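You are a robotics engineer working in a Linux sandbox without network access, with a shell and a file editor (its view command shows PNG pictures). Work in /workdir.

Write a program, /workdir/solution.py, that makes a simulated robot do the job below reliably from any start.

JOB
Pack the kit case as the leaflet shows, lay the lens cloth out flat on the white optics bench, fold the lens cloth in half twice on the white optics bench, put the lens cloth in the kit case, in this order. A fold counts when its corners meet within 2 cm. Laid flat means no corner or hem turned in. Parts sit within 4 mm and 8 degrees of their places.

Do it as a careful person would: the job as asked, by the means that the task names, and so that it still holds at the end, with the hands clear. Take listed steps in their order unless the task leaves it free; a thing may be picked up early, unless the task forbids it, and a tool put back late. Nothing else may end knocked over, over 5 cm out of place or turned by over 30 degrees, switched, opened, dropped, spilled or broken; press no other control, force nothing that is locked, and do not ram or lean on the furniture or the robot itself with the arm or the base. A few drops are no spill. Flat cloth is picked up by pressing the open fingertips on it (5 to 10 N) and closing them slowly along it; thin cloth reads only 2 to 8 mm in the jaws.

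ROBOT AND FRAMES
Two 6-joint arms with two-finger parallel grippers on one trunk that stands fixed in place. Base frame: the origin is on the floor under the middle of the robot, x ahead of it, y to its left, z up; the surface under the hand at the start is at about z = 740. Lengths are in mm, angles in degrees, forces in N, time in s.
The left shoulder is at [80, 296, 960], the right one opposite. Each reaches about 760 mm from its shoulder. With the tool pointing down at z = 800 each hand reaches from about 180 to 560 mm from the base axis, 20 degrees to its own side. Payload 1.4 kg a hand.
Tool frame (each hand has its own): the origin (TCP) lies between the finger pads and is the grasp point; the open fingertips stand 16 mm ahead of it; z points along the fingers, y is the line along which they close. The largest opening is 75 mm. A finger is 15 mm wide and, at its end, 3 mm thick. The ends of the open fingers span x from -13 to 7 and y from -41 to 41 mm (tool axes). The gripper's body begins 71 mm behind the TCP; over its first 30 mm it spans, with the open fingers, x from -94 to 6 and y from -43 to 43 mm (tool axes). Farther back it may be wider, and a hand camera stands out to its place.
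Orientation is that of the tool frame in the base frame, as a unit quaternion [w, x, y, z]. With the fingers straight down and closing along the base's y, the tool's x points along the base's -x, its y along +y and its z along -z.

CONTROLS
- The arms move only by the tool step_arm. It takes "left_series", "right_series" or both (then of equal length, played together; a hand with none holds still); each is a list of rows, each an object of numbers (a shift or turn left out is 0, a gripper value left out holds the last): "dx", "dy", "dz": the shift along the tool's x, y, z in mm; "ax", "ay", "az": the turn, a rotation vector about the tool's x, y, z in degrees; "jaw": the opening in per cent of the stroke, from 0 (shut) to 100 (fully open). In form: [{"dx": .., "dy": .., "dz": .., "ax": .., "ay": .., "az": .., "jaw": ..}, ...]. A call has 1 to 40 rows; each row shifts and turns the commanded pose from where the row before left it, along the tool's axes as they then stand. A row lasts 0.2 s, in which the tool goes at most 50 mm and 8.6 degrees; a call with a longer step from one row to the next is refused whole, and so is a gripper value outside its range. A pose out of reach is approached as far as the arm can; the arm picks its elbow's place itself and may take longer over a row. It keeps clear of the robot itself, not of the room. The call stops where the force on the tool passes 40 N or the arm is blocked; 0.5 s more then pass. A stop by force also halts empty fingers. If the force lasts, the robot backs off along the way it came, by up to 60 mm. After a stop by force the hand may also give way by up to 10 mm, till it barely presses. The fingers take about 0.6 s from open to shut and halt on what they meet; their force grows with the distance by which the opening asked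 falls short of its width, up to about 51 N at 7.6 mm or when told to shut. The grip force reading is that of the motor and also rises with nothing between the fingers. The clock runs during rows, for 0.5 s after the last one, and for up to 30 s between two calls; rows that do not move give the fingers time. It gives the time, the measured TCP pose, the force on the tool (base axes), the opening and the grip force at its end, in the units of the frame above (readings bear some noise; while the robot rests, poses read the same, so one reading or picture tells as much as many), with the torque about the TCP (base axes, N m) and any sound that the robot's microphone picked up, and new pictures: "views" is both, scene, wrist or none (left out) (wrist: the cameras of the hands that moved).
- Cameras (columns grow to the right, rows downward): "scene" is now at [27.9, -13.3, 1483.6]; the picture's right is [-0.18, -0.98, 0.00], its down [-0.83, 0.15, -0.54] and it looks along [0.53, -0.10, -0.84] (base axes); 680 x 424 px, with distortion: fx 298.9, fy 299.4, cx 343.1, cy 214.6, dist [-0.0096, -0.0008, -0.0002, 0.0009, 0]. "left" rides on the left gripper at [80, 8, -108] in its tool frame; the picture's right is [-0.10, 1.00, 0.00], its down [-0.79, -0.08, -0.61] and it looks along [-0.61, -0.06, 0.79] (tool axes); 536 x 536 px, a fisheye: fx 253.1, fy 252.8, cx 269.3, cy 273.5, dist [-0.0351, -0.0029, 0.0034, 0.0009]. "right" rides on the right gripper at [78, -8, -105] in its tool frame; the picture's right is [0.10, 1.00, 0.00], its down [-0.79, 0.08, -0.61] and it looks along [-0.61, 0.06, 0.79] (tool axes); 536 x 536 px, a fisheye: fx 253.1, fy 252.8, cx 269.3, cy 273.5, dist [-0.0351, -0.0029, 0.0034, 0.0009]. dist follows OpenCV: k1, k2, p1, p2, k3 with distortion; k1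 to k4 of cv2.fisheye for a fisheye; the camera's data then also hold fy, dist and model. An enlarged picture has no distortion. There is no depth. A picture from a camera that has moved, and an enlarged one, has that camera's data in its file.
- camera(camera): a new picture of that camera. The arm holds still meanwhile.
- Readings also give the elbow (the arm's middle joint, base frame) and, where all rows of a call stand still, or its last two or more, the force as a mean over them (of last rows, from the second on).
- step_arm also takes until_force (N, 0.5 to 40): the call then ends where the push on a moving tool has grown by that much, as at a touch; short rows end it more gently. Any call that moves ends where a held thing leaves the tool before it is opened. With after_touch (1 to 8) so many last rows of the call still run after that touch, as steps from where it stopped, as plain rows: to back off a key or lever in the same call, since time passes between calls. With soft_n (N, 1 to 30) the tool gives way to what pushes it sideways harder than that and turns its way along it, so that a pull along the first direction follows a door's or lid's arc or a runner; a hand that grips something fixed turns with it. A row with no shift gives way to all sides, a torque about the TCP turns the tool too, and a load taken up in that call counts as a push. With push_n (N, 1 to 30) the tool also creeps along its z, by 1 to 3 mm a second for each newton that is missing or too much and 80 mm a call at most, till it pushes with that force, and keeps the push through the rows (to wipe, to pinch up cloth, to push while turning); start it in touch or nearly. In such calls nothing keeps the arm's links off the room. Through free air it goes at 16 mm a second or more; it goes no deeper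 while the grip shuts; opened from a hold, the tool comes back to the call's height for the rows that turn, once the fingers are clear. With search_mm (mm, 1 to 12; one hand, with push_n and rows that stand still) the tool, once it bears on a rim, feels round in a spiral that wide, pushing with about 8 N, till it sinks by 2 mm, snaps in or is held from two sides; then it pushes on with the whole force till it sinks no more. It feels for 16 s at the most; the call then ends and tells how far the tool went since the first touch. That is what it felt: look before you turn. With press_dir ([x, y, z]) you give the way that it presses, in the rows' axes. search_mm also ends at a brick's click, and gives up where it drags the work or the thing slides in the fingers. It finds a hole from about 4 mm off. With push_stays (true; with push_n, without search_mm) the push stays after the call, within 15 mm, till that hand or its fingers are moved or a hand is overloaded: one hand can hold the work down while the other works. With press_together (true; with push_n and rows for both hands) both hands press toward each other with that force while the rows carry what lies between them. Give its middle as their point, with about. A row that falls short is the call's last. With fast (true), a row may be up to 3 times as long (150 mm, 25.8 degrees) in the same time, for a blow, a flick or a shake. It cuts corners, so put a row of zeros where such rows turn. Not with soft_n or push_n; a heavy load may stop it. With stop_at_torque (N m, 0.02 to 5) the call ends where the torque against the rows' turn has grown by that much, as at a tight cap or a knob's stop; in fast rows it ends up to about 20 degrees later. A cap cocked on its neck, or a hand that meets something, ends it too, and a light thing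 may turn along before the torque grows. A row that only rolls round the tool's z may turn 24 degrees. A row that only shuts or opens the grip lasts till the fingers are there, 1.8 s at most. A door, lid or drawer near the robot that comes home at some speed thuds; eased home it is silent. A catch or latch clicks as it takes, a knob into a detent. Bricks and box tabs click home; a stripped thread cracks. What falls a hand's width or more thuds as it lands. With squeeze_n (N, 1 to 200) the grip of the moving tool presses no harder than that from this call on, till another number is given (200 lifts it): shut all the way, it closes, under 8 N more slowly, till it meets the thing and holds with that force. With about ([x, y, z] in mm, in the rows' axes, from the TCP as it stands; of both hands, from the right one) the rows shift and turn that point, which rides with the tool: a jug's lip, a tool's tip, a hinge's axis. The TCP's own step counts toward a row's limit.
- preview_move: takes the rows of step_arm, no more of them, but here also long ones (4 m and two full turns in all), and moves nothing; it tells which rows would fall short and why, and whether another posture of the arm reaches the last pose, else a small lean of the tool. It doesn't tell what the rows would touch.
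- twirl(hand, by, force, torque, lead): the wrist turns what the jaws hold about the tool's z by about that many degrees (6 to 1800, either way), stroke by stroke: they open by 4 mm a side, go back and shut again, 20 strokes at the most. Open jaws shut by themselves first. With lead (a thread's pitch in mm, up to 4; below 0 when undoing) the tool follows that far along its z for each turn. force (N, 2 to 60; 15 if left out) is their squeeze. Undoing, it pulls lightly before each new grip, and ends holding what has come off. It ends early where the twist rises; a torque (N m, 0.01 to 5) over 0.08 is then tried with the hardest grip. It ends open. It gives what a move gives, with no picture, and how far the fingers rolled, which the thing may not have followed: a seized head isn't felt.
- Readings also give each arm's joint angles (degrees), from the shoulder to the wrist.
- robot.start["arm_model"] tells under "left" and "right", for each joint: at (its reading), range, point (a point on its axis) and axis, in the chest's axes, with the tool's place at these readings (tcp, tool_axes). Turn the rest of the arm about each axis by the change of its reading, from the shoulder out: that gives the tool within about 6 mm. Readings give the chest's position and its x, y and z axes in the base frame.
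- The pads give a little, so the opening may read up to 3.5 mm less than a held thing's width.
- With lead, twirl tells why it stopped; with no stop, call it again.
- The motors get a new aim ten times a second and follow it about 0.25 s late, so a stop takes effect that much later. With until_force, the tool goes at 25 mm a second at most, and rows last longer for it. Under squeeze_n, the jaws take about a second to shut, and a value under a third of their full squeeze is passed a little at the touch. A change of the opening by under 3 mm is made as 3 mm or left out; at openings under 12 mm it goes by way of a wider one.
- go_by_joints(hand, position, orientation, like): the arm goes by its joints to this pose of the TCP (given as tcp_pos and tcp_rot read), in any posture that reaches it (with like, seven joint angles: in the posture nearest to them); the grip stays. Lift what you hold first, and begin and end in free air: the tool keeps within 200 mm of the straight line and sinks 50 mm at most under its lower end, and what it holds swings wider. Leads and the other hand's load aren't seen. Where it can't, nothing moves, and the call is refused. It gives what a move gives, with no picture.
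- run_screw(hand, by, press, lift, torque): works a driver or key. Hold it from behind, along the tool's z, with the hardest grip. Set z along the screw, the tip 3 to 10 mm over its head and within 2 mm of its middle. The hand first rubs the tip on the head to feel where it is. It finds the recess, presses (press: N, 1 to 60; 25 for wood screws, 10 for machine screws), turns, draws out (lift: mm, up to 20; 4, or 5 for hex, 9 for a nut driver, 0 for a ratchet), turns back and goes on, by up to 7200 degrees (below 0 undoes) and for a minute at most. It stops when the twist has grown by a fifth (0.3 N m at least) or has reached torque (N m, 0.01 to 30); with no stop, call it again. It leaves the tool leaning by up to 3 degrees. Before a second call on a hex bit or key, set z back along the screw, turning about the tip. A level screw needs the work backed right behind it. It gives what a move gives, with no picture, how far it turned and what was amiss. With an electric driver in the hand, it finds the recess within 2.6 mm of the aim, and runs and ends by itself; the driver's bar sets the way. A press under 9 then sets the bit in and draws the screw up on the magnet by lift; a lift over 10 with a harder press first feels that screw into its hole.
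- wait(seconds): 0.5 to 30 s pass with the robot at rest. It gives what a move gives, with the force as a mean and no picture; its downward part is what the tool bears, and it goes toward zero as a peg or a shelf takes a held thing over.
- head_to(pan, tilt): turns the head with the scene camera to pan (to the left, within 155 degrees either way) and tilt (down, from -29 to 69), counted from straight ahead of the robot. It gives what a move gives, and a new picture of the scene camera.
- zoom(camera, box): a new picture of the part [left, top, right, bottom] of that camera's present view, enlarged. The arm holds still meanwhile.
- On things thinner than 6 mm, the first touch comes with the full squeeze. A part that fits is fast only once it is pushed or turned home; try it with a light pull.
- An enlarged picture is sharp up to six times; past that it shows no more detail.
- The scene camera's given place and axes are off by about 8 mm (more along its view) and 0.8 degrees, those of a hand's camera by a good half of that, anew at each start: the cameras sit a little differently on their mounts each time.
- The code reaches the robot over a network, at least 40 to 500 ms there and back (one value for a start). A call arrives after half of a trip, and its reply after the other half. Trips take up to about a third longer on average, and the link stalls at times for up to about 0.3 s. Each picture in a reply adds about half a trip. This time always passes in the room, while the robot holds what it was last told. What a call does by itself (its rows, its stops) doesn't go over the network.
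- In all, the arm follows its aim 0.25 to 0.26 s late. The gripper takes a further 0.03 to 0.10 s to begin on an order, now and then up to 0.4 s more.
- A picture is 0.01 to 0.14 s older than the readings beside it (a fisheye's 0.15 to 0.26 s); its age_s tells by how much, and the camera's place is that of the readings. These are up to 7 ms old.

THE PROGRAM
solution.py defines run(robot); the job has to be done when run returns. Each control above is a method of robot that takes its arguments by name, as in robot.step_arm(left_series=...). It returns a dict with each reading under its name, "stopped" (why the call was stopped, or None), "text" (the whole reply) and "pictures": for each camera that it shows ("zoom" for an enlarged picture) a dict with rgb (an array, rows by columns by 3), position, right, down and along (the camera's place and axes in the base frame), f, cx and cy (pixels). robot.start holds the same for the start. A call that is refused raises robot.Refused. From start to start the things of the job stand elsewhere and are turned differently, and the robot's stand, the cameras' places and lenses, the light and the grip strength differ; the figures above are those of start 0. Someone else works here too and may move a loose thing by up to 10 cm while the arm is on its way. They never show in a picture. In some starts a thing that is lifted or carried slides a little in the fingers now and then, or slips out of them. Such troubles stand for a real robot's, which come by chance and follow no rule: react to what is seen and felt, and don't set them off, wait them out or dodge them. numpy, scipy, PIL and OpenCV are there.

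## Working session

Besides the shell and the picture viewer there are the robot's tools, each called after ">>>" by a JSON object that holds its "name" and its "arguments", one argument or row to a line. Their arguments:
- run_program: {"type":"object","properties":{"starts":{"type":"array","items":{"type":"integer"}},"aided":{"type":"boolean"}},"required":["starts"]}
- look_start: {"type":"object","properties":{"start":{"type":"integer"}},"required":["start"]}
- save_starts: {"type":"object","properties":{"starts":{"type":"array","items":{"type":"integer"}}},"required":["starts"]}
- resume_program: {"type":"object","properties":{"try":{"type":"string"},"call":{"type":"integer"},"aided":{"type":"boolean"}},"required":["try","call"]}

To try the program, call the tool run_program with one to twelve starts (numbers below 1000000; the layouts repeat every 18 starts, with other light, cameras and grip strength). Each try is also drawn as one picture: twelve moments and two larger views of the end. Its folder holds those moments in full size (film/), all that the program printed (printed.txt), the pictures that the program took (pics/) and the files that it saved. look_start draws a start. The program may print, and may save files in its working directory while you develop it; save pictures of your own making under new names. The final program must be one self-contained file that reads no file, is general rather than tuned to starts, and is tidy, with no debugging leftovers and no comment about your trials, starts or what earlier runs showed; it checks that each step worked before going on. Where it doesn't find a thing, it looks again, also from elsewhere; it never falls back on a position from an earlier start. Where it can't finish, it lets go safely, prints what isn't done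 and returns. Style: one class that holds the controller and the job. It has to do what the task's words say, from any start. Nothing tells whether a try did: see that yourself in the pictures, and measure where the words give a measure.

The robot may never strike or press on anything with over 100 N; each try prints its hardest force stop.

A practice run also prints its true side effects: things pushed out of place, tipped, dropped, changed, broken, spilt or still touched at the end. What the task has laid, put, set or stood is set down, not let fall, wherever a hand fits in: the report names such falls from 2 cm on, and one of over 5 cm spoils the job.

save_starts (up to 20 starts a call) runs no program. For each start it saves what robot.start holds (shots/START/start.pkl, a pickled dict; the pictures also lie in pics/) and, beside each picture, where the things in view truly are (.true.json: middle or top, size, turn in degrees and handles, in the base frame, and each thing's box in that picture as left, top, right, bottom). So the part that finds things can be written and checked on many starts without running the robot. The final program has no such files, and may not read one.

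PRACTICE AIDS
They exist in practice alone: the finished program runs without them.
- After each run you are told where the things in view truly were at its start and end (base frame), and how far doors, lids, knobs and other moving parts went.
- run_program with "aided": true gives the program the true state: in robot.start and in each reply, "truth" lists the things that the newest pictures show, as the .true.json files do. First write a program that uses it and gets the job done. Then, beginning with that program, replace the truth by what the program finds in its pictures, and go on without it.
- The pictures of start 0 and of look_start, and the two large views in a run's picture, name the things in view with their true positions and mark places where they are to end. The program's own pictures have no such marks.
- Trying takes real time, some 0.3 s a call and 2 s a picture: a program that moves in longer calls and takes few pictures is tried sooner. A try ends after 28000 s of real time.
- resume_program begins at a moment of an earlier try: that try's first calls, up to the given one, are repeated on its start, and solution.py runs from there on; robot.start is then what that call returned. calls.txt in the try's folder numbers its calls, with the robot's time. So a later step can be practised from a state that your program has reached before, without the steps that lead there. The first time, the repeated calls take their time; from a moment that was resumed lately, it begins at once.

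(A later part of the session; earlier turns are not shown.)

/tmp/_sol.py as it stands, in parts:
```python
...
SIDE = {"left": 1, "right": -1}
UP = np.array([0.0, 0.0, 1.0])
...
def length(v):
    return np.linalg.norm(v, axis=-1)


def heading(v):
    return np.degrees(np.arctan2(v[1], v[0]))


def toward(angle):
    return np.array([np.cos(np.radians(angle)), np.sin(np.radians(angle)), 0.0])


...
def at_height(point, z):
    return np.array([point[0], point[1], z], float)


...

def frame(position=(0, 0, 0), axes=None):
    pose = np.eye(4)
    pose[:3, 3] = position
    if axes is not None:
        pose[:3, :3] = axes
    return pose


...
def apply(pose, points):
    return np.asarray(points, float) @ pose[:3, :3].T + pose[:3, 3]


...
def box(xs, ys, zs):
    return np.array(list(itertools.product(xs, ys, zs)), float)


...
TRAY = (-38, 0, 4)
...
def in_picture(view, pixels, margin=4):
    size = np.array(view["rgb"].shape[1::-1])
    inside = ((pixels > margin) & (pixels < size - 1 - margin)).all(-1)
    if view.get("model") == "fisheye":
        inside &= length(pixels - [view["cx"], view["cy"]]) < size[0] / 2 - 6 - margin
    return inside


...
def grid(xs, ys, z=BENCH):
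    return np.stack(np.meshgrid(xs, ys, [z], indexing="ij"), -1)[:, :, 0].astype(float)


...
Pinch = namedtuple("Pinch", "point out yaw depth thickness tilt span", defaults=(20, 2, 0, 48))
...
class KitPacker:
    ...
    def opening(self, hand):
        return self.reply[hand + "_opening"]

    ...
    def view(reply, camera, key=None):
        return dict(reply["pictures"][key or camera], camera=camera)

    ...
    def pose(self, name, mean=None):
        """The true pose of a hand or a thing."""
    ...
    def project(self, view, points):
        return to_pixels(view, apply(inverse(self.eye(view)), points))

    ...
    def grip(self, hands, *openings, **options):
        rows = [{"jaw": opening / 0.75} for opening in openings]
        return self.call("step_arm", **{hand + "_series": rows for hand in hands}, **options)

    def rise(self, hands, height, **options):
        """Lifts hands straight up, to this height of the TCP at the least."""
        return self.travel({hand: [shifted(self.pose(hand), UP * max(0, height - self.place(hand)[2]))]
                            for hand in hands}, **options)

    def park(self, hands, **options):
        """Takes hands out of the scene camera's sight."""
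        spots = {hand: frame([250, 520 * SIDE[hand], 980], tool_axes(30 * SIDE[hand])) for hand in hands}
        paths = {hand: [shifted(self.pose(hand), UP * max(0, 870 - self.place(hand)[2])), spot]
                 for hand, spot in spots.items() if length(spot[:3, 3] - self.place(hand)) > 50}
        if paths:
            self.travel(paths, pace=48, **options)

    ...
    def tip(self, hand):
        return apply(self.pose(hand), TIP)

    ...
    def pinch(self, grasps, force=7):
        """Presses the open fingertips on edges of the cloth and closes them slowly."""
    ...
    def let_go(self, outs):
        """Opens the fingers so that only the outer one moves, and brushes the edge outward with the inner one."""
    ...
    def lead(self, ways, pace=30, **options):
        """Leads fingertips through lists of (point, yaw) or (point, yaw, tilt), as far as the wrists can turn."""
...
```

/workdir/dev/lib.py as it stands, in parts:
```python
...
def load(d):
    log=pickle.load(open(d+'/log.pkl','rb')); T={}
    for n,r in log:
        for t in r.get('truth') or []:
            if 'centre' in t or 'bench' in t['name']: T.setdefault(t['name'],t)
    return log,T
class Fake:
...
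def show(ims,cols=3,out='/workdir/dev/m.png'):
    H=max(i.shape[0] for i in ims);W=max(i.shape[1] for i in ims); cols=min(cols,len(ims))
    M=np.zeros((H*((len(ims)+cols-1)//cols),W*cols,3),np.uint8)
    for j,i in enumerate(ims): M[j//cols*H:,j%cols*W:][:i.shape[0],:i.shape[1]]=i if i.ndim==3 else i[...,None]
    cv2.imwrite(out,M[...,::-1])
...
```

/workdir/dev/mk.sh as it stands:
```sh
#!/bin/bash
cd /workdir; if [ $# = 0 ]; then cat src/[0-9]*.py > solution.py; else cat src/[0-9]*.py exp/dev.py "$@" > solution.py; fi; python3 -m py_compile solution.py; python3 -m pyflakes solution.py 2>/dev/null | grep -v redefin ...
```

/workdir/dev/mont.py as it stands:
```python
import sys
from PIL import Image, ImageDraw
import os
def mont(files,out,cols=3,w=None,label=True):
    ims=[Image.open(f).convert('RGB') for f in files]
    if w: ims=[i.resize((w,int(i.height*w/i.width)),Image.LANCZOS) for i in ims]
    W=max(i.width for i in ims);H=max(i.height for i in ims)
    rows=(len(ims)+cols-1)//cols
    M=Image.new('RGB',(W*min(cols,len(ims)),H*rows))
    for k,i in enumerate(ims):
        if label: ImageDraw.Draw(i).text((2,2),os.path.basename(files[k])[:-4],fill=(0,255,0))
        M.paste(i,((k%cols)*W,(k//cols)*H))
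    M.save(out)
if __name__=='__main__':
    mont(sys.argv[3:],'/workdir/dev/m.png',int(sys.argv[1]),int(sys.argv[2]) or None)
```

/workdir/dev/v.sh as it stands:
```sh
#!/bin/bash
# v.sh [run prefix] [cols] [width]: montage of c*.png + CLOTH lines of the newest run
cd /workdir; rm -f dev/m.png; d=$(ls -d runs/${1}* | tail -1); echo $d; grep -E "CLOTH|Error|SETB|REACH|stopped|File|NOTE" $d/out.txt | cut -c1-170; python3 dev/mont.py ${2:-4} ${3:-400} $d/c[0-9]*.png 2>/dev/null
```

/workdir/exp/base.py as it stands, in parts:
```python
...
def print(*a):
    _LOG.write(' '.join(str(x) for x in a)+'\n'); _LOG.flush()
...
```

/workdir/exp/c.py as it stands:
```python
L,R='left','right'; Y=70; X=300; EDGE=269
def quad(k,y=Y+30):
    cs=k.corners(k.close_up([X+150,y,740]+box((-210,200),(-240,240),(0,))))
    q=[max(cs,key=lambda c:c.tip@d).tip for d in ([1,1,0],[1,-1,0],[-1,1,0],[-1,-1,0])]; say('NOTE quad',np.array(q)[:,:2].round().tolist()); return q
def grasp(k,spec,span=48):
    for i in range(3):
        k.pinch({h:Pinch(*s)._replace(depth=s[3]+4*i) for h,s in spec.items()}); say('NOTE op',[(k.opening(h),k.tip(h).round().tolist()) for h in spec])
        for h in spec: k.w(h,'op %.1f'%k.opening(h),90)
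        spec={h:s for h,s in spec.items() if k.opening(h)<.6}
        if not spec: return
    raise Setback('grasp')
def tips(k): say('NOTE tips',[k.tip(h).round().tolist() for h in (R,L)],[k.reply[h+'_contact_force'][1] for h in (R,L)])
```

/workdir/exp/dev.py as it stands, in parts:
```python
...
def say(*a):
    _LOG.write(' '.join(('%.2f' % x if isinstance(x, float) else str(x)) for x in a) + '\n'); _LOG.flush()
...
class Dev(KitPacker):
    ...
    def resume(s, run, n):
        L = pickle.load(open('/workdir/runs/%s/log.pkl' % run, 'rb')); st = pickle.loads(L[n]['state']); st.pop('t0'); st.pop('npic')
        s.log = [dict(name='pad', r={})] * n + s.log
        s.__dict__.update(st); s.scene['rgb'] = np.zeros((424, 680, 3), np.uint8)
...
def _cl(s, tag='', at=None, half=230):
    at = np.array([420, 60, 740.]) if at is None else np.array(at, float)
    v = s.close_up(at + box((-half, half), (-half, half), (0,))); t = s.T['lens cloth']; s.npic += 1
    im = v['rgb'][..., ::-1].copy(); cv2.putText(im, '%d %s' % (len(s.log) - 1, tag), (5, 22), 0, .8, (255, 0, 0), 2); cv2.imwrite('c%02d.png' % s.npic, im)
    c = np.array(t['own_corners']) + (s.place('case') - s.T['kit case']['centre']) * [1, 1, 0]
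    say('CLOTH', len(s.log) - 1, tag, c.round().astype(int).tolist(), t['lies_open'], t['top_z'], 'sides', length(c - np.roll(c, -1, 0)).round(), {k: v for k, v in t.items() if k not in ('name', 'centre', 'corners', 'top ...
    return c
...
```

View /workdir/dev/m.png

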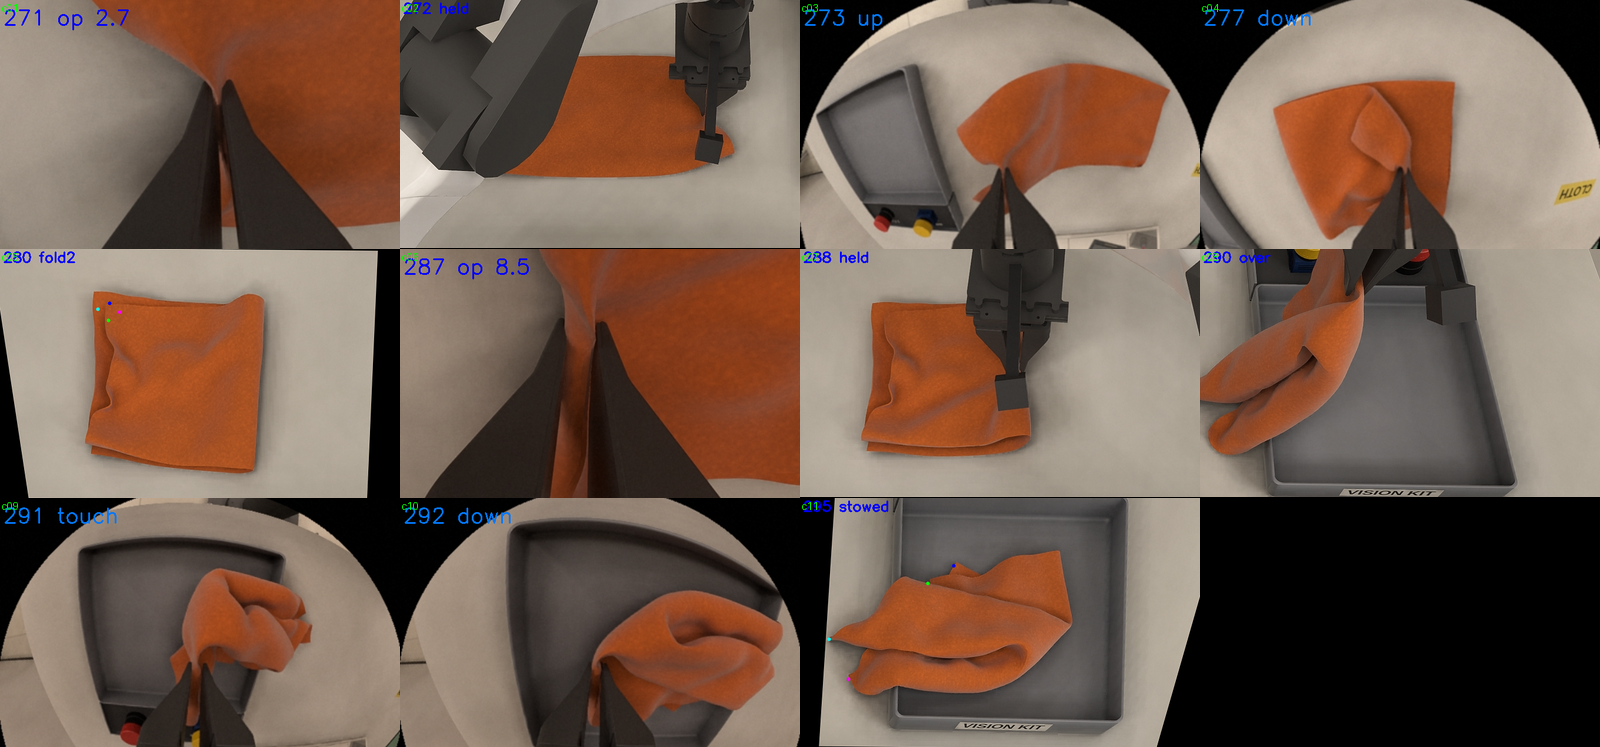

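```bash
cd /workdir && grep -E "^(28[3-9]|29[0-3]) t" runs/041_start4/out.txt | cut -c1-120; for r in 038 039; do grep -E "CLOTH|^(289|29[0-3]) t" runs/${r}_start4/out.txt | cut -c1-150; done; python3 dev/mont.py 2 680 runs/041_start4/c06.png runs/041_start4/c07.png runs/041_start4/c08.png runs/041_start4/c09.png
```

```text
283 t526/115 r [413.7  44.4 788.3] yaw -3 tilt 3 F [-2 -2  1] op 51.5    
284 t527/118 r [411.6  47.1 762. ] yaw -3 tilt 4 F [1 0 0] op 51.5    
285 t528/125 r [412.6  43.7 757. ] yaw -3 tilt 3 F [3 3 6] op 51.5    
286 t533/149 r [413.9  62.7 764.1] yaw -3 tilt 3 F [2 2 0] op 8.5 squee=200   
289 t539/192 r [ 423.7 -208.6  939. ] yaw -1 tilt 6 F [0 1 1] op 8.5    
291 t542/209 r [ 426.4 -240.2  848. ] yaw -1 tilt 0 F [1 1 1] op 8.5    
292 t545/223 r [ 422.2 -314.8  774.7] yaw -1 tilt 0 F [-2  0  0] op 8.5    
293 t548/232 r [ 419.4 -350.9  816.2] yaw -1 tilt 1 F [ 0  0 -1] op 36.5    
289 t532/20 r [417.3  27.8 760.5] yaw 2 tilt 2 F [-1 -1  2] op 3.0 squee=200   
CLOTH 291 held [[475, 22, 766], [476, 11, 744], [478, 10, 750], [464, 15, 750]] 0.24 776.00 sides [25.  6. 15. 21.] 
292 t538/38 r [ 423.3 -209.2  936.6] yaw -1 tilt 6 F [ 1  0 -1] op 3.0    
CLOTH 293 over [[486, -205, 945], [521, -183, 778], [485, -229, 928], [478, -219, 933]] 0.16 949.00 sides [172. 161.  13.  20.] 
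CLOTH 298 stowed [[492, -319, 761], [511, -193, 747], [489, -316, 745], [486, -312, 747]] 0.29 782.00 sides [128. 125.   5.  17.] 
289 t532/14 r [419.3  29.1 767.6] yaw 2 tilt 12 F [1 0 1] op 3.0 squee=200   
CLOTH 291 held [[471, 16, 760], [479, 15, 743], [482, 13, 745], [467, 17, 747]] 0.25 772.00 sides [19.  4. 16. 14.] 
292 t538/32 r [ 424.6 -209.2  937.6] yaw -1 tilt 6 F [ 1  0 -1] op 2.9    
CLOTH 293 over [[485, -203, 939], [533, -153, 767], [482, -245, 907], [482, -214, 927]] 0.17 941.00 sides [185. 175.  37.  17.] 
CLOTH 298 stowed [[488, -310, 756], [525, -152, 777], [496, -310, 745], [481, -312, 746]] 0.32 790.00 sides [164. 164.  15.  12.] 
```

View /workdir/dev/m.png

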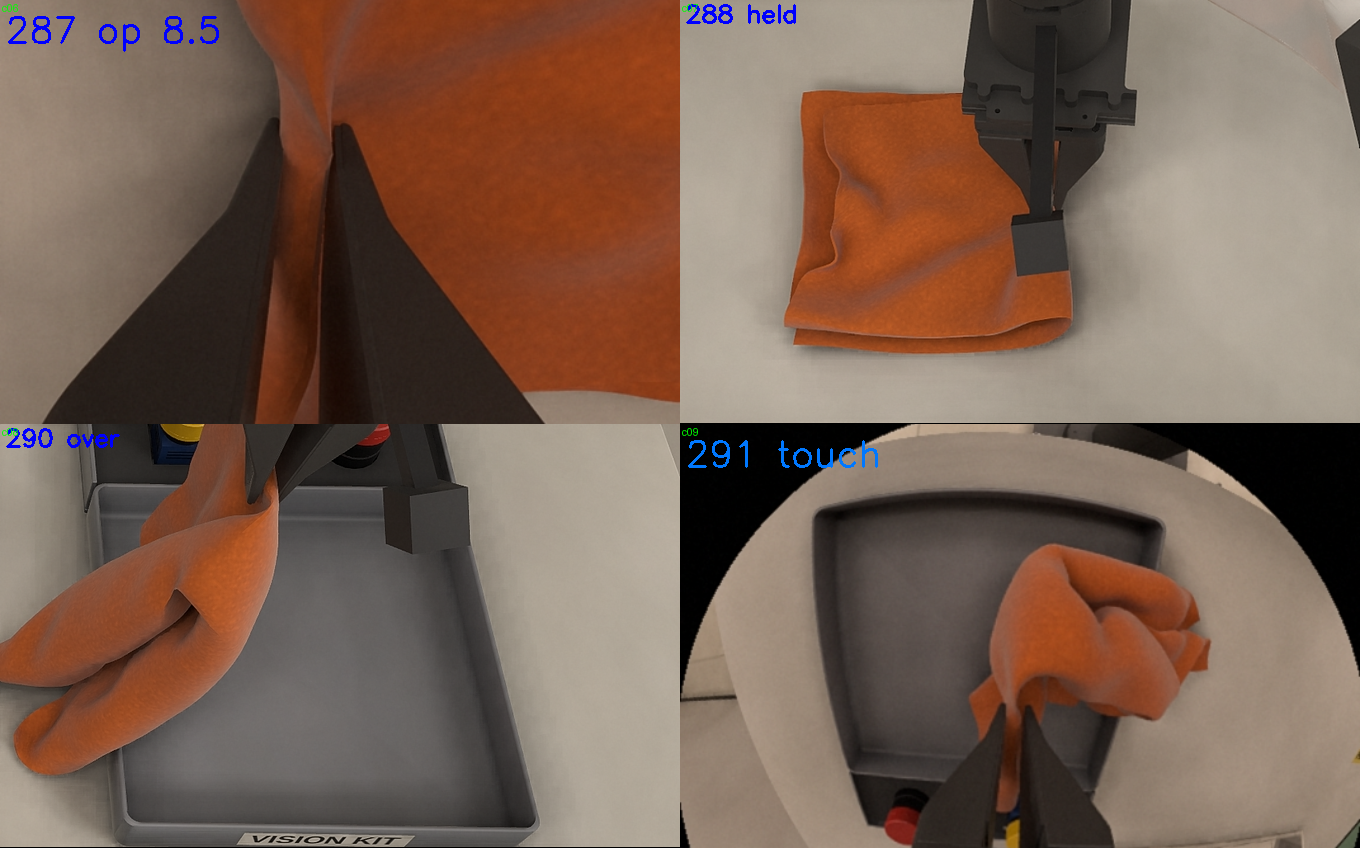

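```bash
cd /workdir
cat > exp/e27.py <<'E'
def main(k):
    k.resume('041_start4',287)
    T=apply(k.pose('case'),TRAY); b=heading(k.pose('case')[:3,0]); side=toward(b+90)
    def go(*w): 
        r=k.lead({R:[(at_height(T+s*side,740+z),b) for s,z in w]},pace=15,views='wrist'); k.wf(k.view(r,R),str(w[-1]))
    k.lead({R:[(k.tip(R)+12*UP,b)]},pace=12)
    go((260,35),(160,45),(125,75)); k.cl('at wall',T+130*side,130)
    go((70,70)); k.cl('over',T+100*side,130)
    go((10,35)); k.cl('in',T+60*side,130)
    go((-45,14))
    k.let_go({R:b-90}); k.park(SIDE); k.top('stowed',T,125)
E
dev/mk.sh exp/c.py exp/e27.py
```

```text
(no output)
```

>>> {"name": "resume_program", "arguments": {
  "try": "041_start4",
  "call": 287,
  "aided": true
}}

```text
start 4: the program ran to its end; ended at 550 s after 11 calls; force stops 0; side effects: none; picture: runs/042_start4/film.png
truly, at the start (base frame, mm): vision camera middle [477.0, -101.0, 765.0], turned 147.0 degrees; camera lens middle [536.0, 35.0, 765.0], turned -97.0 degrees; dust cap middle [482.0, 60.0, 748.0], turned -76.0 degrees; lens cap middle [574.0, -24.0, 748.0], turned 88.0 degrees; lens cloth middle [486.0, 295.0, 760.0], its own corners [[434.0, 344.0, 741.0], [494.0, 303.0, 741.0], [594.0, 205.0, 741.0], [458.0, 271.0, 774.0]], 19% lying open; white optics bench top [555.0, 70.0, 740.0], turned -90.0 degrees; kit case top [410.0, -255.0, 744.0], turned -90.0 degrees; kit case middle [448.0, -255.0, 757.0], turned -90.0 degrees
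truly, at the end (base frame, mm): vision camera middle [559.0, -207.0, 769.0], turned 89.0 degrees; camera lens middle [557.0, -313.0, 769.0], turned -128.0 degrees; dust cap middle [559.0, -207.0, 798.0], turned -106.0 degrees; lens cap middle [558.0, -313.0, 797.0], turned 53.0 degrees; lens cloth middle [412.0, -248.0, 749.0], its own corners [[481.0, -175.0, 745.0], [470.0, -198.0, 753.0], [472.0, -170.0, 764.0], [477.0, -183.0, 756.0]], 26% lying open; white optics bench top [555.0, 70.0, 740.0], turned -90.0 degrees; kit case top [412.0, -258.0, 744.0], turned -91.0 degrees; kit case middle [450.0, -258.0, 757.0], turned -91.0 degrees
```

```bash
cd /workdir && dev/v.sh '' 4 400
```

```text
runs/042_start4
CLOTH 290 at wall [[486, -56, 741], [473, -60, 755], [479, -45, 760], [479, -65, 751]] 0.18 833.00 sides [20. 17. 22. 15.] 
CLOTH 292 over [[483, -93, 741], [469, -98, 755], [475, -81, 758], [476, -101, 751]] 0.21 830.00 sides [20. 18. 21. 15.] 
CLOTH 294 in [[494, -141, 761], [480, -146, 786], [489, -128, 774], [487, -142, 777]] 0.23 799.00 sides [29. 23. 14. 17.] 
CLOTH 298 stowed [[491, -187, 745], [480, -210, 753], [482, -182, 764], [487, -195, 756]] 0.26 775.00 sides [27. 30. 16. 14.] 
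```

View /workdir/dev/m.png

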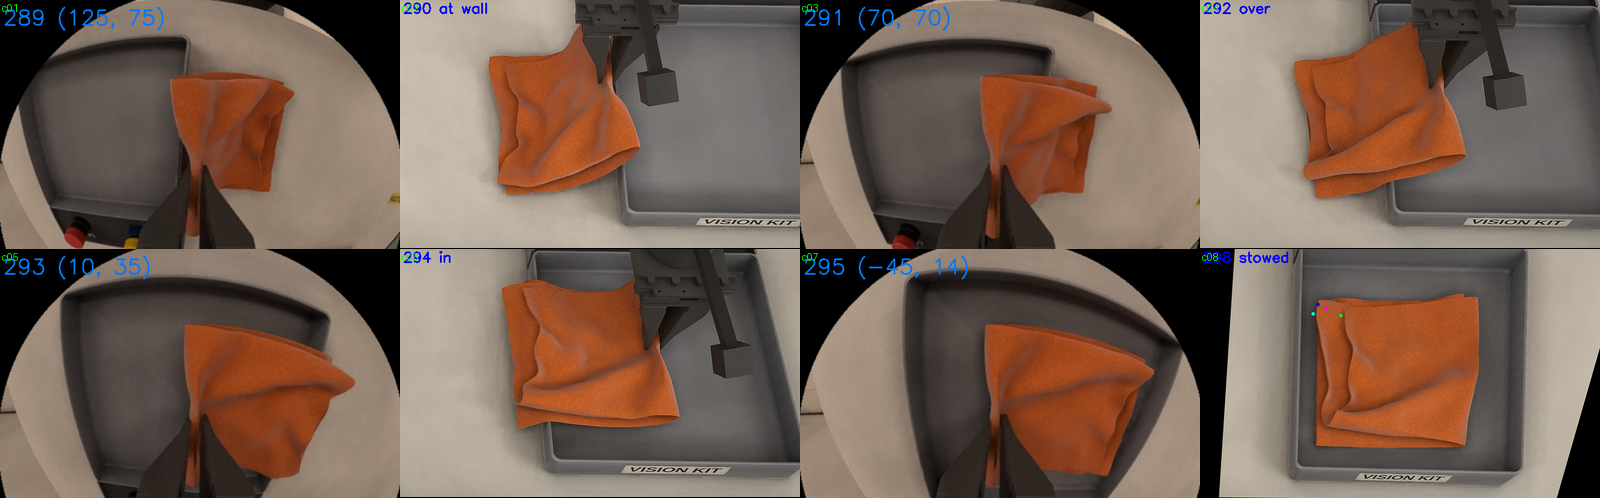

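```bash
cd /workdir
cat >> exp/dev.py <<'E'
def variant(*options):
    n = int(open('/tmp/variant').read()); open('/tmp/variant', 'w').write(str(n + 1)); say('NOTE variant', options[n]); return options[n]
E
sed -i 's|^cd /workdir;|cd /workdir; echo 0 > /tmp/variant;|' dev/mk.sh
cat > dev/vv.sh <<'E'
#!/bin/bash
# vv.sh N cols width: montage + notes of the newest N runs
cd /workdir; rm -f dev/m.png; fs=""; for d in $(ls -d runs/* | tail -$1); do echo $d; grep -E "${4:-CLOTH|Error|SETB|REACH|stopped|File|NOTE}" $d/out.txt | cut -c1-150; fs="$fs $(ls $d/c[0-9]*.png 2>/dev/null)"; done; python3 dev/mont.py ${2:-4} ${3:-400} $fs 2>/dev/null
E
chmod +x dev/vv.sh
cat > exp/e27.py <<'E'
def main(k):
    k.resume('041_start4',280)
    depth,span,th,force=variant((35,52,2,9),(50,68,2,9))
    q=quad(k); m=(q[1]+q[3])/2; a=heading(q[1]-q[3])
    k.pinch({R:Pinch(m,a-90,a,depth,th,0,span)},force); k.w(R,'op %.1f'%k.opening(R),110); say('NOTE',k.tip(R)); k.cl('held',[420,Y,740],110)
    T=apply(k.pose('case'),TRAY); b=heading(k.pose('case')[:3,0]); side=toward(b+90)
    def go(*w): k.lead({R:[(at_height(T+s*side,740+z),b) for s,z in w]},pace=20)
    k.lead({R:[(k.tip(R)+12*UP,b)]},pace=12)
    go((260,25),(165,35),(130,62),(80,62)); k.cl('over',T+100*side,130)
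    go((10,30),(-45,10))
    k.let_go({R:b-90}); k.park(SIDE); k.top('stowed',T,125)
E
dev/mk.sh exp/c.py exp/e27.py
```

```text
(no output)
```

>>> {"name": "resume_program", "arguments": {
  "try": "041_start4",
  "call": 280,
  "aided": true
}}

```text
start 4: the program ran to its end; ended at 546 s after 15 calls; force stops 0; side effects: none; picture: runs/043_start4/film.png
truly, at the start (base frame, mm): vision camera middle [477.0, -101.0, 765.0], turned 147.0 degrees; camera lens middle [536.0, 35.0, 765.0], turned -97.0 degrees; dust cap middle [482.0, 60.0, 748.0], turned -76.0 degrees; lens cap middle [574.0, -24.0, 748.0], turned 88.0 degrees; lens cloth middle [486.0, 295.0, 760.0], its own corners [[434.0, 344.0, 741.0], [494.0, 303.0, 741.0], [594.0, 205.0, 741.0], [458.0, 271.0, 774.0]], 19% lying open; white optics bench top [555.0, 70.0, 740.0], turned -90.0 degrees; kit case top [410.0, -255.0, 744.0], turned -90.0 degrees; kit case middle [448.0, -255.0, 757.0], turned -90.0 degrees
truly, at the end (base frame, mm): vision camera middle [559.0, -207.0, 769.0], turned 89.0 degrees; camera lens middle [557.0, -313.0, 769.0], turned -128.0 degrees; dust cap middle [559.0, -207.0, 798.0], turned -106.0 degrees; lens cap middle [558.0, -313.0, 797.0], turned 53.0 degrees; lens cloth middle [415.0, -245.0, 749.0], its own corners [[484.0, -171.0, 745.0], [475.0, -198.0, 752.0], [476.0, -167.0, 763.0], [478.0, -181.0, 755.0]], 27% lying open; white optics bench top [555.0, 70.0, 740.0], turned -90.0 degrees; kit case top [412.0, -258.0, 744.0], turned -91.0 degrees; kit case middle [450.0, -258.0, 757.0], turned -91.0 degrees
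```

>>> {"name": "resume_program", "arguments": {
  "try": "041_start4",
  "call": 280,
  "aided": true
}}

```text
start 4: the program ran to its end; ended at 546 s after 15 calls; force stops 0; side effects: none; picture: runs/044_start4/film.png
truly, at the start (base frame, mm): vision camera middle [477.0, -101.0, 765.0], turned 147.0 degrees; camera lens middle [536.0, 35.0, 765.0], turned -97.0 degrees; dust cap middle [482.0, 60.0, 748.0], turned -76.0 degrees; lens cap middle [574.0, -24.0, 748.0], turned 88.0 degrees; lens cloth middle [486.0, 295.0, 760.0], its own corners [[434.0, 344.0, 741.0], [494.0, 303.0, 741.0], [594.0, 205.0, 741.0], [458.0, 271.0, 774.0]], 19% lying open; white optics bench top [555.0, 70.0, 740.0], turned -90.0 degrees; kit case top [410.0, -255.0, 744.0], turned -90.0 degrees; kit case middle [448.0, -255.0, 757.0], turned -90.0 degrees
truly, at the end (base frame, mm): vision camera middle [559.0, -207.0, 769.0], turned 89.0 degrees; camera lens middle [557.0, -313.0, 769.0], turned -128.0 degrees; dust cap middle [559.0, -207.0, 798.0], turned -106.0 degrees; lens cap middle [558.0, -313.0, 797.0], turned 53.0 degrees; lens cloth middle [415.0, -261.0, 749.0], its own corners [[481.0, -174.0, 746.0], [472.0, -212.0, 752.0], [472.0, -195.0, 754.0], [474.0, -187.0, 756.0]], 27% lying open; white optics bench top [555.0, 70.0, 740.0], turned -90.0 degrees; kit case top [412.0, -258.0, 744.0], turned -91.0 degrees; kit case middle [450.0, -258.0, 757.0], turned -91.0 degrees
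```

```bash
cd /workdir && dev/vv.sh 2 4 400
```

```text
runs/043_start4
NOTE variant (35, 52, 2, 9)
NOTE quad [[495.0, 185.0], [488.0, 34.0], [352.0, 192.0], [332.0, 43.0]]
NOTE [413.5  62.5 744.9]
CLOTH 288 held [[476, 177, 741], [462, 177, 756], [470, 187, 760], [469, 168, 751]] 0.23 767.00 sides [21. 13. 21. 15.] 
CLOTH 291 over [[487, -80, 741], [474, -85, 755], [479, -70, 760], [480, -89, 751]] 0.21 820.00 sides [20. 17. 21. 15.] 
CLOTH 295 stowed [[494, -183, 745], [485, -210, 752], [486, -179, 763], [488, -193, 755]] 0.27 776.00 sides [29. 33. 16. 15.] 
runs/044_start4
NOTE variant (50, 68, 2, 9)
NOTE quad [[494.0, 184.0], [488.0, 34.0], [353.0, 193.0], [332.0, 43.0]]
NOTE [414.   76.7 745.6]
CLOTH 288 held [[475, 178, 741], [460, 180, 756], [468, 190, 759], [468, 170, 751]] 0.21 775.00 sides [21. 13. 22. 15.] 
CLOTH 291 over [[489, -92, 741], [475, -96, 753], [483, -86, 753], [483, -102, 751]] 0.19 829.00 sides [19. 13. 16. 15.] 
CLOTH 295 stowed [[491, -186, 746], [482, -224, 752], [482, -207, 754], [484, -199, 756]] 0.27 767.00 sides [40. 17.  8. 18.] 
```

View /workdir/dev/m.png

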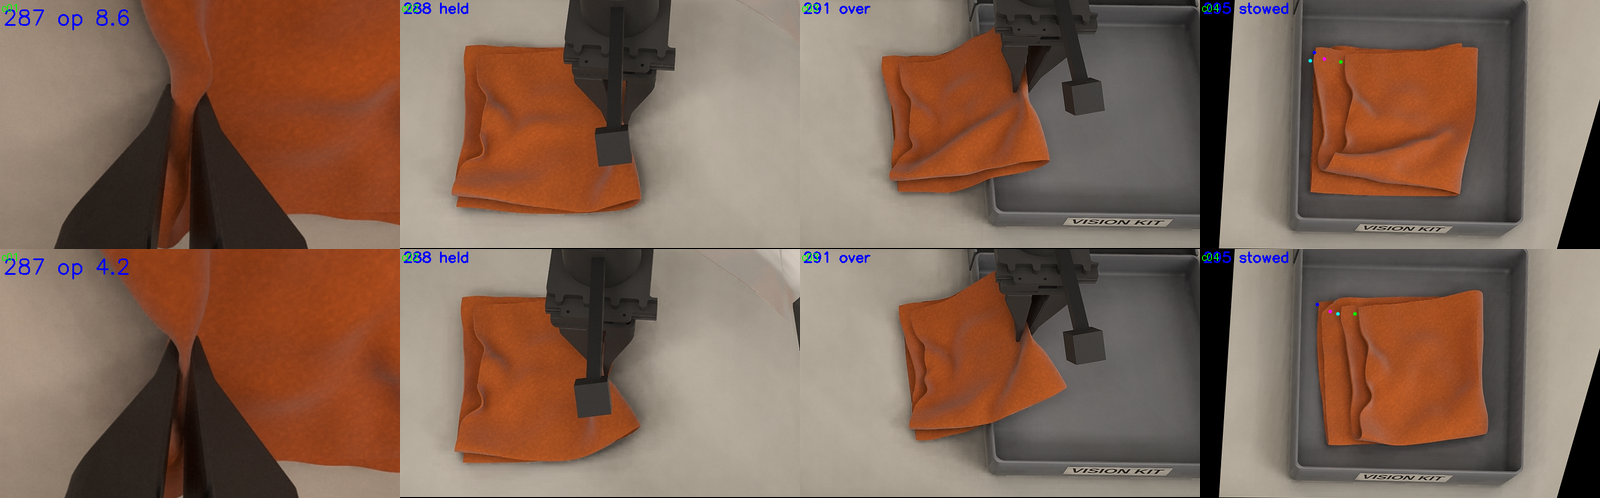

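```bash
cd /workdir && cat > exp/e27.py <<'E'
def main(k):
    k.resume('041_start4',280)
    depth,span,th,force=variant((20,44,2,8),(28,48,2,8))
    q=quad(k); m=(q[1]+q[3])/2; a=heading(q[1]-q[3])
    k.pinch({R:Pinch(m,a-90,a,depth,th,0,span)},force); k.w(R,'op %.1f'%k.opening(R),110); say('NOTE',k.tip(R))
    T=apply(k.pose('case'),TRAY); b=heading(k.pose('case')[:3,0]); side=toward(b+90)
    def go(*w): k.lead({R:[(at_height(T+s*side,740+z),b) for s,z in w]},pace=20)
    k.lead({R:[(k.tip(R)+12*UP,b)]},pace=12)
    go((260,25),(165,35),(130,62),(80,62),(40,55)); k.cl('over',T+100*side,130)
    go((-10,45),(-55,22)); k.cl('down',T,130)
    k.grip([R],15,30); k.rise([R],850,pace=15); k.park(SIDE); k.top('stowed',T,125)
E
dev/mk.sh exp/c.py exp/e27.py
```

```text
(no output)
```

>>> {"name": "resume_program", "arguments": {
  "try": "041_start4",
  "call": 280,
  "aided": true
}}

```text
start 4: the program ran to its end; ended at 547 s after 16 calls; force stops 0; side effects: none; picture: runs/045_start4/film.png
truly, at the start (base frame, mm): vision camera middle [477.0, -101.0, 765.0], turned 147.0 degrees; camera lens middle [536.0, 35.0, 765.0], turned -97.0 degrees; dust cap middle [482.0, 60.0, 748.0], turned -76.0 degrees; lens cap middle [574.0, -24.0, 748.0], turned 88.0 degrees; lens cloth middle [486.0, 295.0, 760.0], its own corners [[434.0, 344.0, 741.0], [494.0, 303.0, 741.0], [594.0, 205.0, 741.0], [458.0, 271.0, 774.0]], 19% lying open; white optics bench top [555.0, 70.0, 740.0], turned -90.0 degrees; kit case top [410.0, -255.0, 744.0], turned -90.0 degrees; kit case middle [448.0, -255.0, 757.0], turned -90.0 degrees
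truly, at the end (base frame, mm): vision camera middle [559.0, -207.0, 769.0], turned 89.0 degrees; camera lens middle [557.0, -313.0, 769.0], turned -128.0 degrees; dust cap middle [559.0, -207.0, 798.0], turned -106.0 degrees; lens cap middle [558.0, -313.0, 797.0], turned 53.0 degrees; lens cloth middle [426.0, -255.0, 749.0], its own corners [[504.0, -198.0, 745.0], [503.0, -212.0, 755.0], [500.0, -191.0, 763.0], [496.0, -206.0, 755.0]], 26% lying open; white optics bench top [555.0, 70.0, 740.0], turned -90.0 degrees; kit case top [412.0, -258.0, 744.0], turned -91.0 degrees; kit case middle [450.0, -258.0, 757.0], turned -91.0 degrees
```

>>> {"name": "resume_program", "arguments": {
  "try": "041_start4",
  "call": 280,
  "aided": true
}}

```text
start 4: the program ran to its end; ended at 548 s after 16 calls; force stops 0; side effects: none; picture: runs/046_start4/film.png
truly, at the start (base frame, mm): vision camera middle [477.0, -101.0, 765.0], turned 147.0 degrees; camera lens middle [536.0, 35.0, 765.0], turned -97.0 degrees; dust cap middle [482.0, 60.0, 748.0], turned -76.0 degrees; lens cap middle [574.0, -24.0, 748.0], turned 88.0 degrees; lens cloth middle [486.0, 295.0, 760.0], its own corners [[434.0, 344.0, 741.0], [494.0, 303.0, 741.0], [594.0, 205.0, 741.0], [458.0, 271.0, 774.0]], 19% lying open; white optics bench top [555.0, 70.0, 740.0], turned -90.0 degrees; kit case top [410.0, -255.0, 744.0], turned -90.0 degrees; kit case middle [448.0, -255.0, 757.0], turned -90.0 degrees
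truly, at the end (base frame, mm): vision camera middle [559.0, -207.0, 769.0], turned 89.0 degrees; camera lens middle [557.0, -313.0, 769.0], turned -128.0 degrees; dust cap middle [559.0, -207.0, 798.0], turned -106.0 degrees; lens cap middle [558.0, -313.0, 797.0], turned 53.0 degrees; lens cloth middle [409.0, -264.0, 749.0], its own corners [[472.0, -190.0, 745.0], [466.0, -200.0, 758.0], [465.0, -183.0, 764.0], [467.0, -199.0, 755.0]], 26% lying open; white optics bench top [555.0, 70.0, 740.0], turned -90.0 degrees; kit case top [412.0, -258.0, 744.0], turned -91.0 degrees; kit case middle [450.0, -258.0, 757.0], turned -91.0 degrees
```

```bash
cd /workdir && dev/vv.sh 2 4 400
```

```text
runs/045_start4
NOTE variant (20, 44, 2, 8)
NOTE quad [[494.0, 185.0], [487.0, 34.0], [352.0, 192.0], [331.0, 43.0]]
NOTE [408.7  47.5 744.1]
CLOTH 290 over [[506, -131, 741], [506, -131, 769], [503, -112, 754], [500, -129, 756]] 0.22 830.00 sides [28. 24. 17. 16.] 
CLOTH 292 down [[514, -210, 745], [513, -225, 755], [510, -204, 763], [506, -218, 755]] 0.23 802.00 sides [18. 23. 17. 15.] 
CLOTH 296 stowed [[514, -210, 745], [513, -224, 755], [510, -203, 763], [506, -218, 755]] 0.26 767.00 sides [17. 23. 17. 15.] 
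runs/046_start4
NOTE variant (28, 48, 2, 8)
NOTE quad [[494.0, 184.0], [488.0, 34.0], [353.0, 193.0], [332.0, 43.0]]
NOTE [413.4  58.2 747.2]
CLOTH 290 over [[489, -118, 741], [480, -117, 756], [482, -101, 751], [483, -122, 754]] 0.22 810.00 sides [18. 17. 21. 15.] 
CLOTH 292 down [[482, -202, 745], [476, -211, 758], [475, -195, 764], [476, -211, 755]] 0.23 786.00 sides [17. 17. 18. 15.] 
CLOTH 296 stowed [[482, -202, 745], [476, -212, 758], [475, -195, 764], [477, -211, 755]] 0.26 770.00 sides [17. 18. 18. 14.] 
```

View /workdir/dev/m.png

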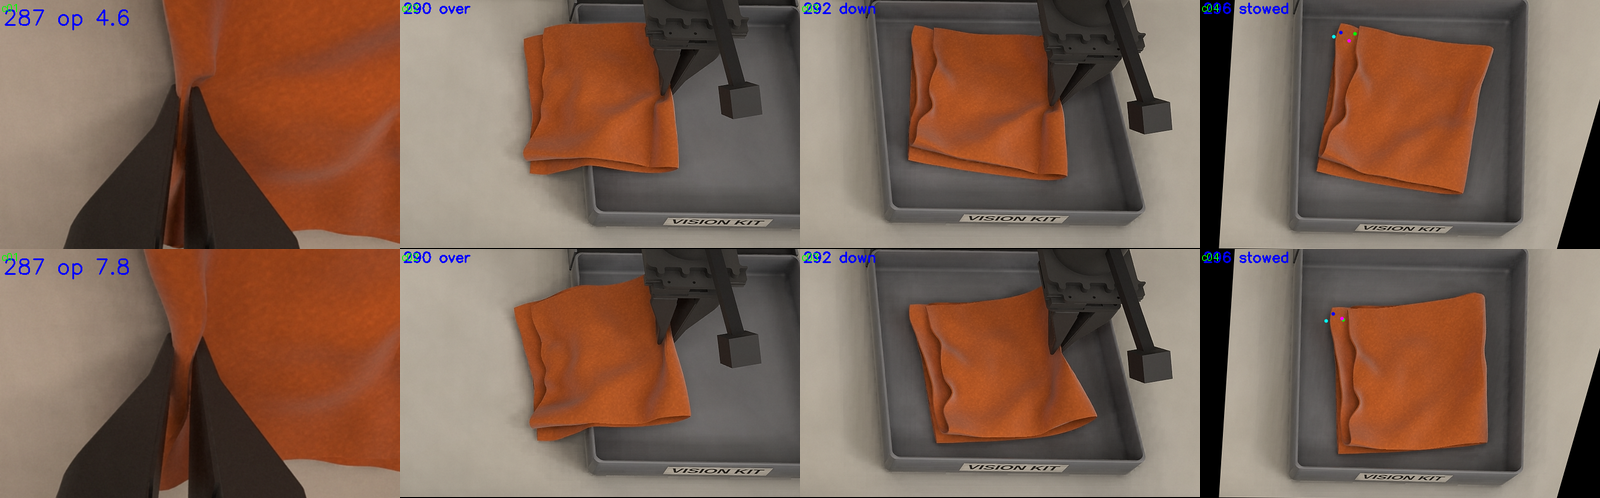

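```bash
cd /workdir
ls shots | tr '\n' ' '; ls shots/0 shots/0/pics; ls runs | tr '\n' ' '; cat dev/tips.py
```

```text
0 1 10 11 12 13 14 15 16 17 2 3 4 5 6 7 8 9 shots/0:
pics
start.pkl

shots/0/pics:
000_left.json
000_left.png
000_left.true.json
000_right.json
000_right.png
000_right.true.json
000_scene.json
000_scene.png
000_scene.true.json
002_start0 003_start0 004_start0 004_start12 004_start3 004_start9 005_start9 006_start1 006_start10 006_start16 007_start3 007_start9 008_start9 009_start0 009_start1 009_start10 009_start16 009_start2 009_start4 010_start1 010_start10 010_start4 011_start4 012_start4 013_start4 014_start4 015_start4 016_start4 017_start4 018_start4 019_start4 020_start4 021_start4 022_start4 023_start4 024_start4 025_start4 026_start4 027_start4 028_start4 029_start4 030_start4 031_start4 032_start4 033_start4 034_start4 035_start4 036_start4 037_start4 038_start4 039_start4 040_start4 041_start4 042_start4 043_start4 044_start4 045_start4 046_start4 exec(open('dev/lib.py').read())
for run in sys.argv[1:]:
    log=L(run+'*')
    for n,e in enumerate(log):
        if e['name']=='step_arm' and e['args'].get('squeeze_n')==200:
            for h in SIDE:
                if h+'_series' in e['args']:
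                    o=[]
                    for m in (n-2,n-1,n):
                        k,_=at(log,m); w=k.opening(h)/2+1; P=k.pose(h); s=np.sign(-P[2,0])*5.5
                        t=apply(P,[[s,w,16],[s,-w,16]]); o.append('%s z%s F%d'%(t.mean(0)[:2].round().astype(int),(t[:,2]-740).round(1),k.reply[h+'_contact_force'][2]))
                    print(run,n,h[0],'tilt %2.0f'%np.degrees(np.arccos(-P[2,2])),' | '.join(o),'op',k.opening(h))
```

```bash
cd /workdir && cat > dev/a8.py <<'E'
from lib import *
import json
ims=[]
for s in range(18):
    st=pickle.load(open('../shots/%d/start.pkl'%s,'rb')); k=KitPacker(Fake(st)); T={}
    for c in ('left','right','scene'):
        J=json.load(open('../shots/%d/pics/000_%s.true.json'%(s,c))); J=J if isinstance(J,list) else J.get('things',J)
        for t in J:
            if 'centre' in t or 'bench' in t['name']: T[t['name']]=t
    t=T.get('lens cloth')
    if not t: print(s,'none'); continue
    m=np.array(t['centre']); b=T['white optics bench']; b=b.get('top',b.get('centre'))
    v=max((k.view(st,c) for c in ('scene','left')),key=lambda v:v['f']/length(v['position']-m)*in_picture(v,k.project(v,m+box((-90,90),(-90,90),(0,)))).all()*(v['camera']=='scene'))
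    P=grid(m[0]-np.arange(-130,130),m[1]-np.arange(-130,130),750); u=k.project(v,P).astype(np.float32); im=cv2.remap(v['rgb'],u[...,0],u[...,1],cv2.INTER_CUBIC)
    for i,p in enumerate(t['own_corners']): cv2.putText(im,'%d'%(p[2]-740),(int(126-(p[1]-m[1])),int(134-(p[0]-m[0]))),0,.45,[(0,0,255),(0,255,0)][i%2],1)
    cv2.putText(im,'%d %d,%d e%d y%d'%(s,m[0],m[1],b[0]-295,b[1]),(2,14),0,.5,(0,0,0),1); ims.append(im)
show(ims,6)
E
cd dev && python3 a8.py
```

```text
Traceback (most recent call last):
  File "/workdir/dev/a8.py", line 12, in <module>
    m=np.array(t['centre']); b=T['white optics bench']; b=b.get('top',b.get('centre'))
                               ~^^^^^^^^^^^^^^^^^^^^^^
KeyError: 'white optics bench'
```

View /workdir/dev/m.png

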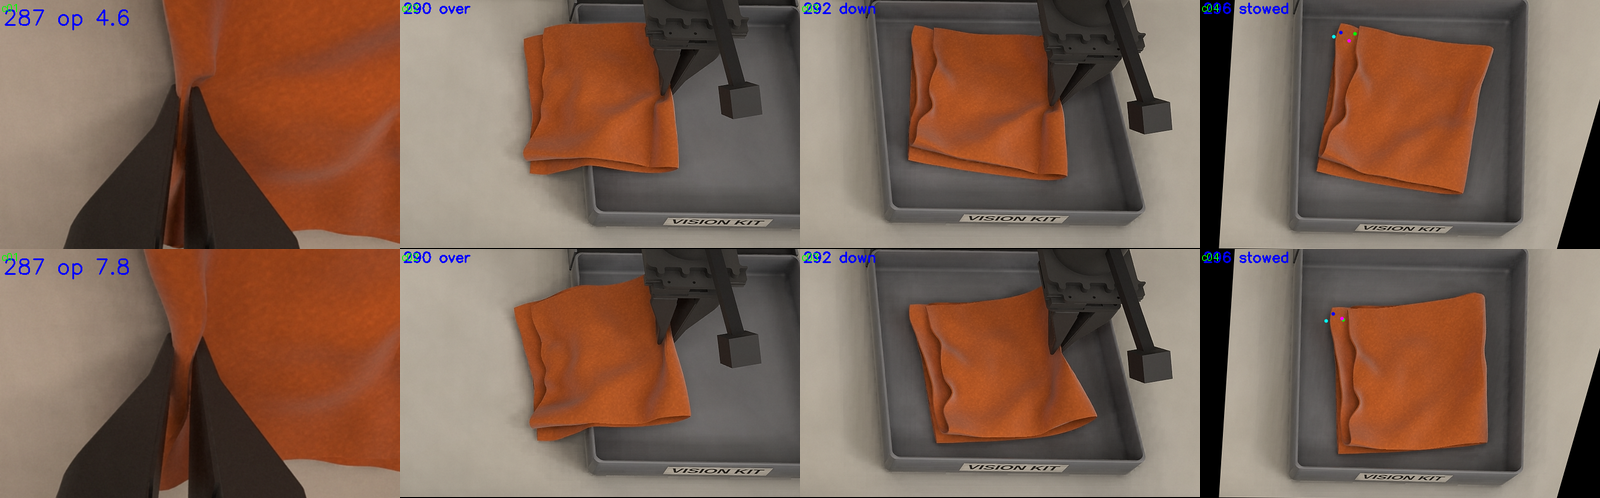

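```bash
cd /workdir/dev && rm m.png; sed -i "s/b=T\['white optics bench'\]; b=b.get('top',b.get('centre'))/b=np.array(T['kit case']['centre'])+[107,325,0]/" a8.py && python3 a8.py
```

```text
(no output)
```

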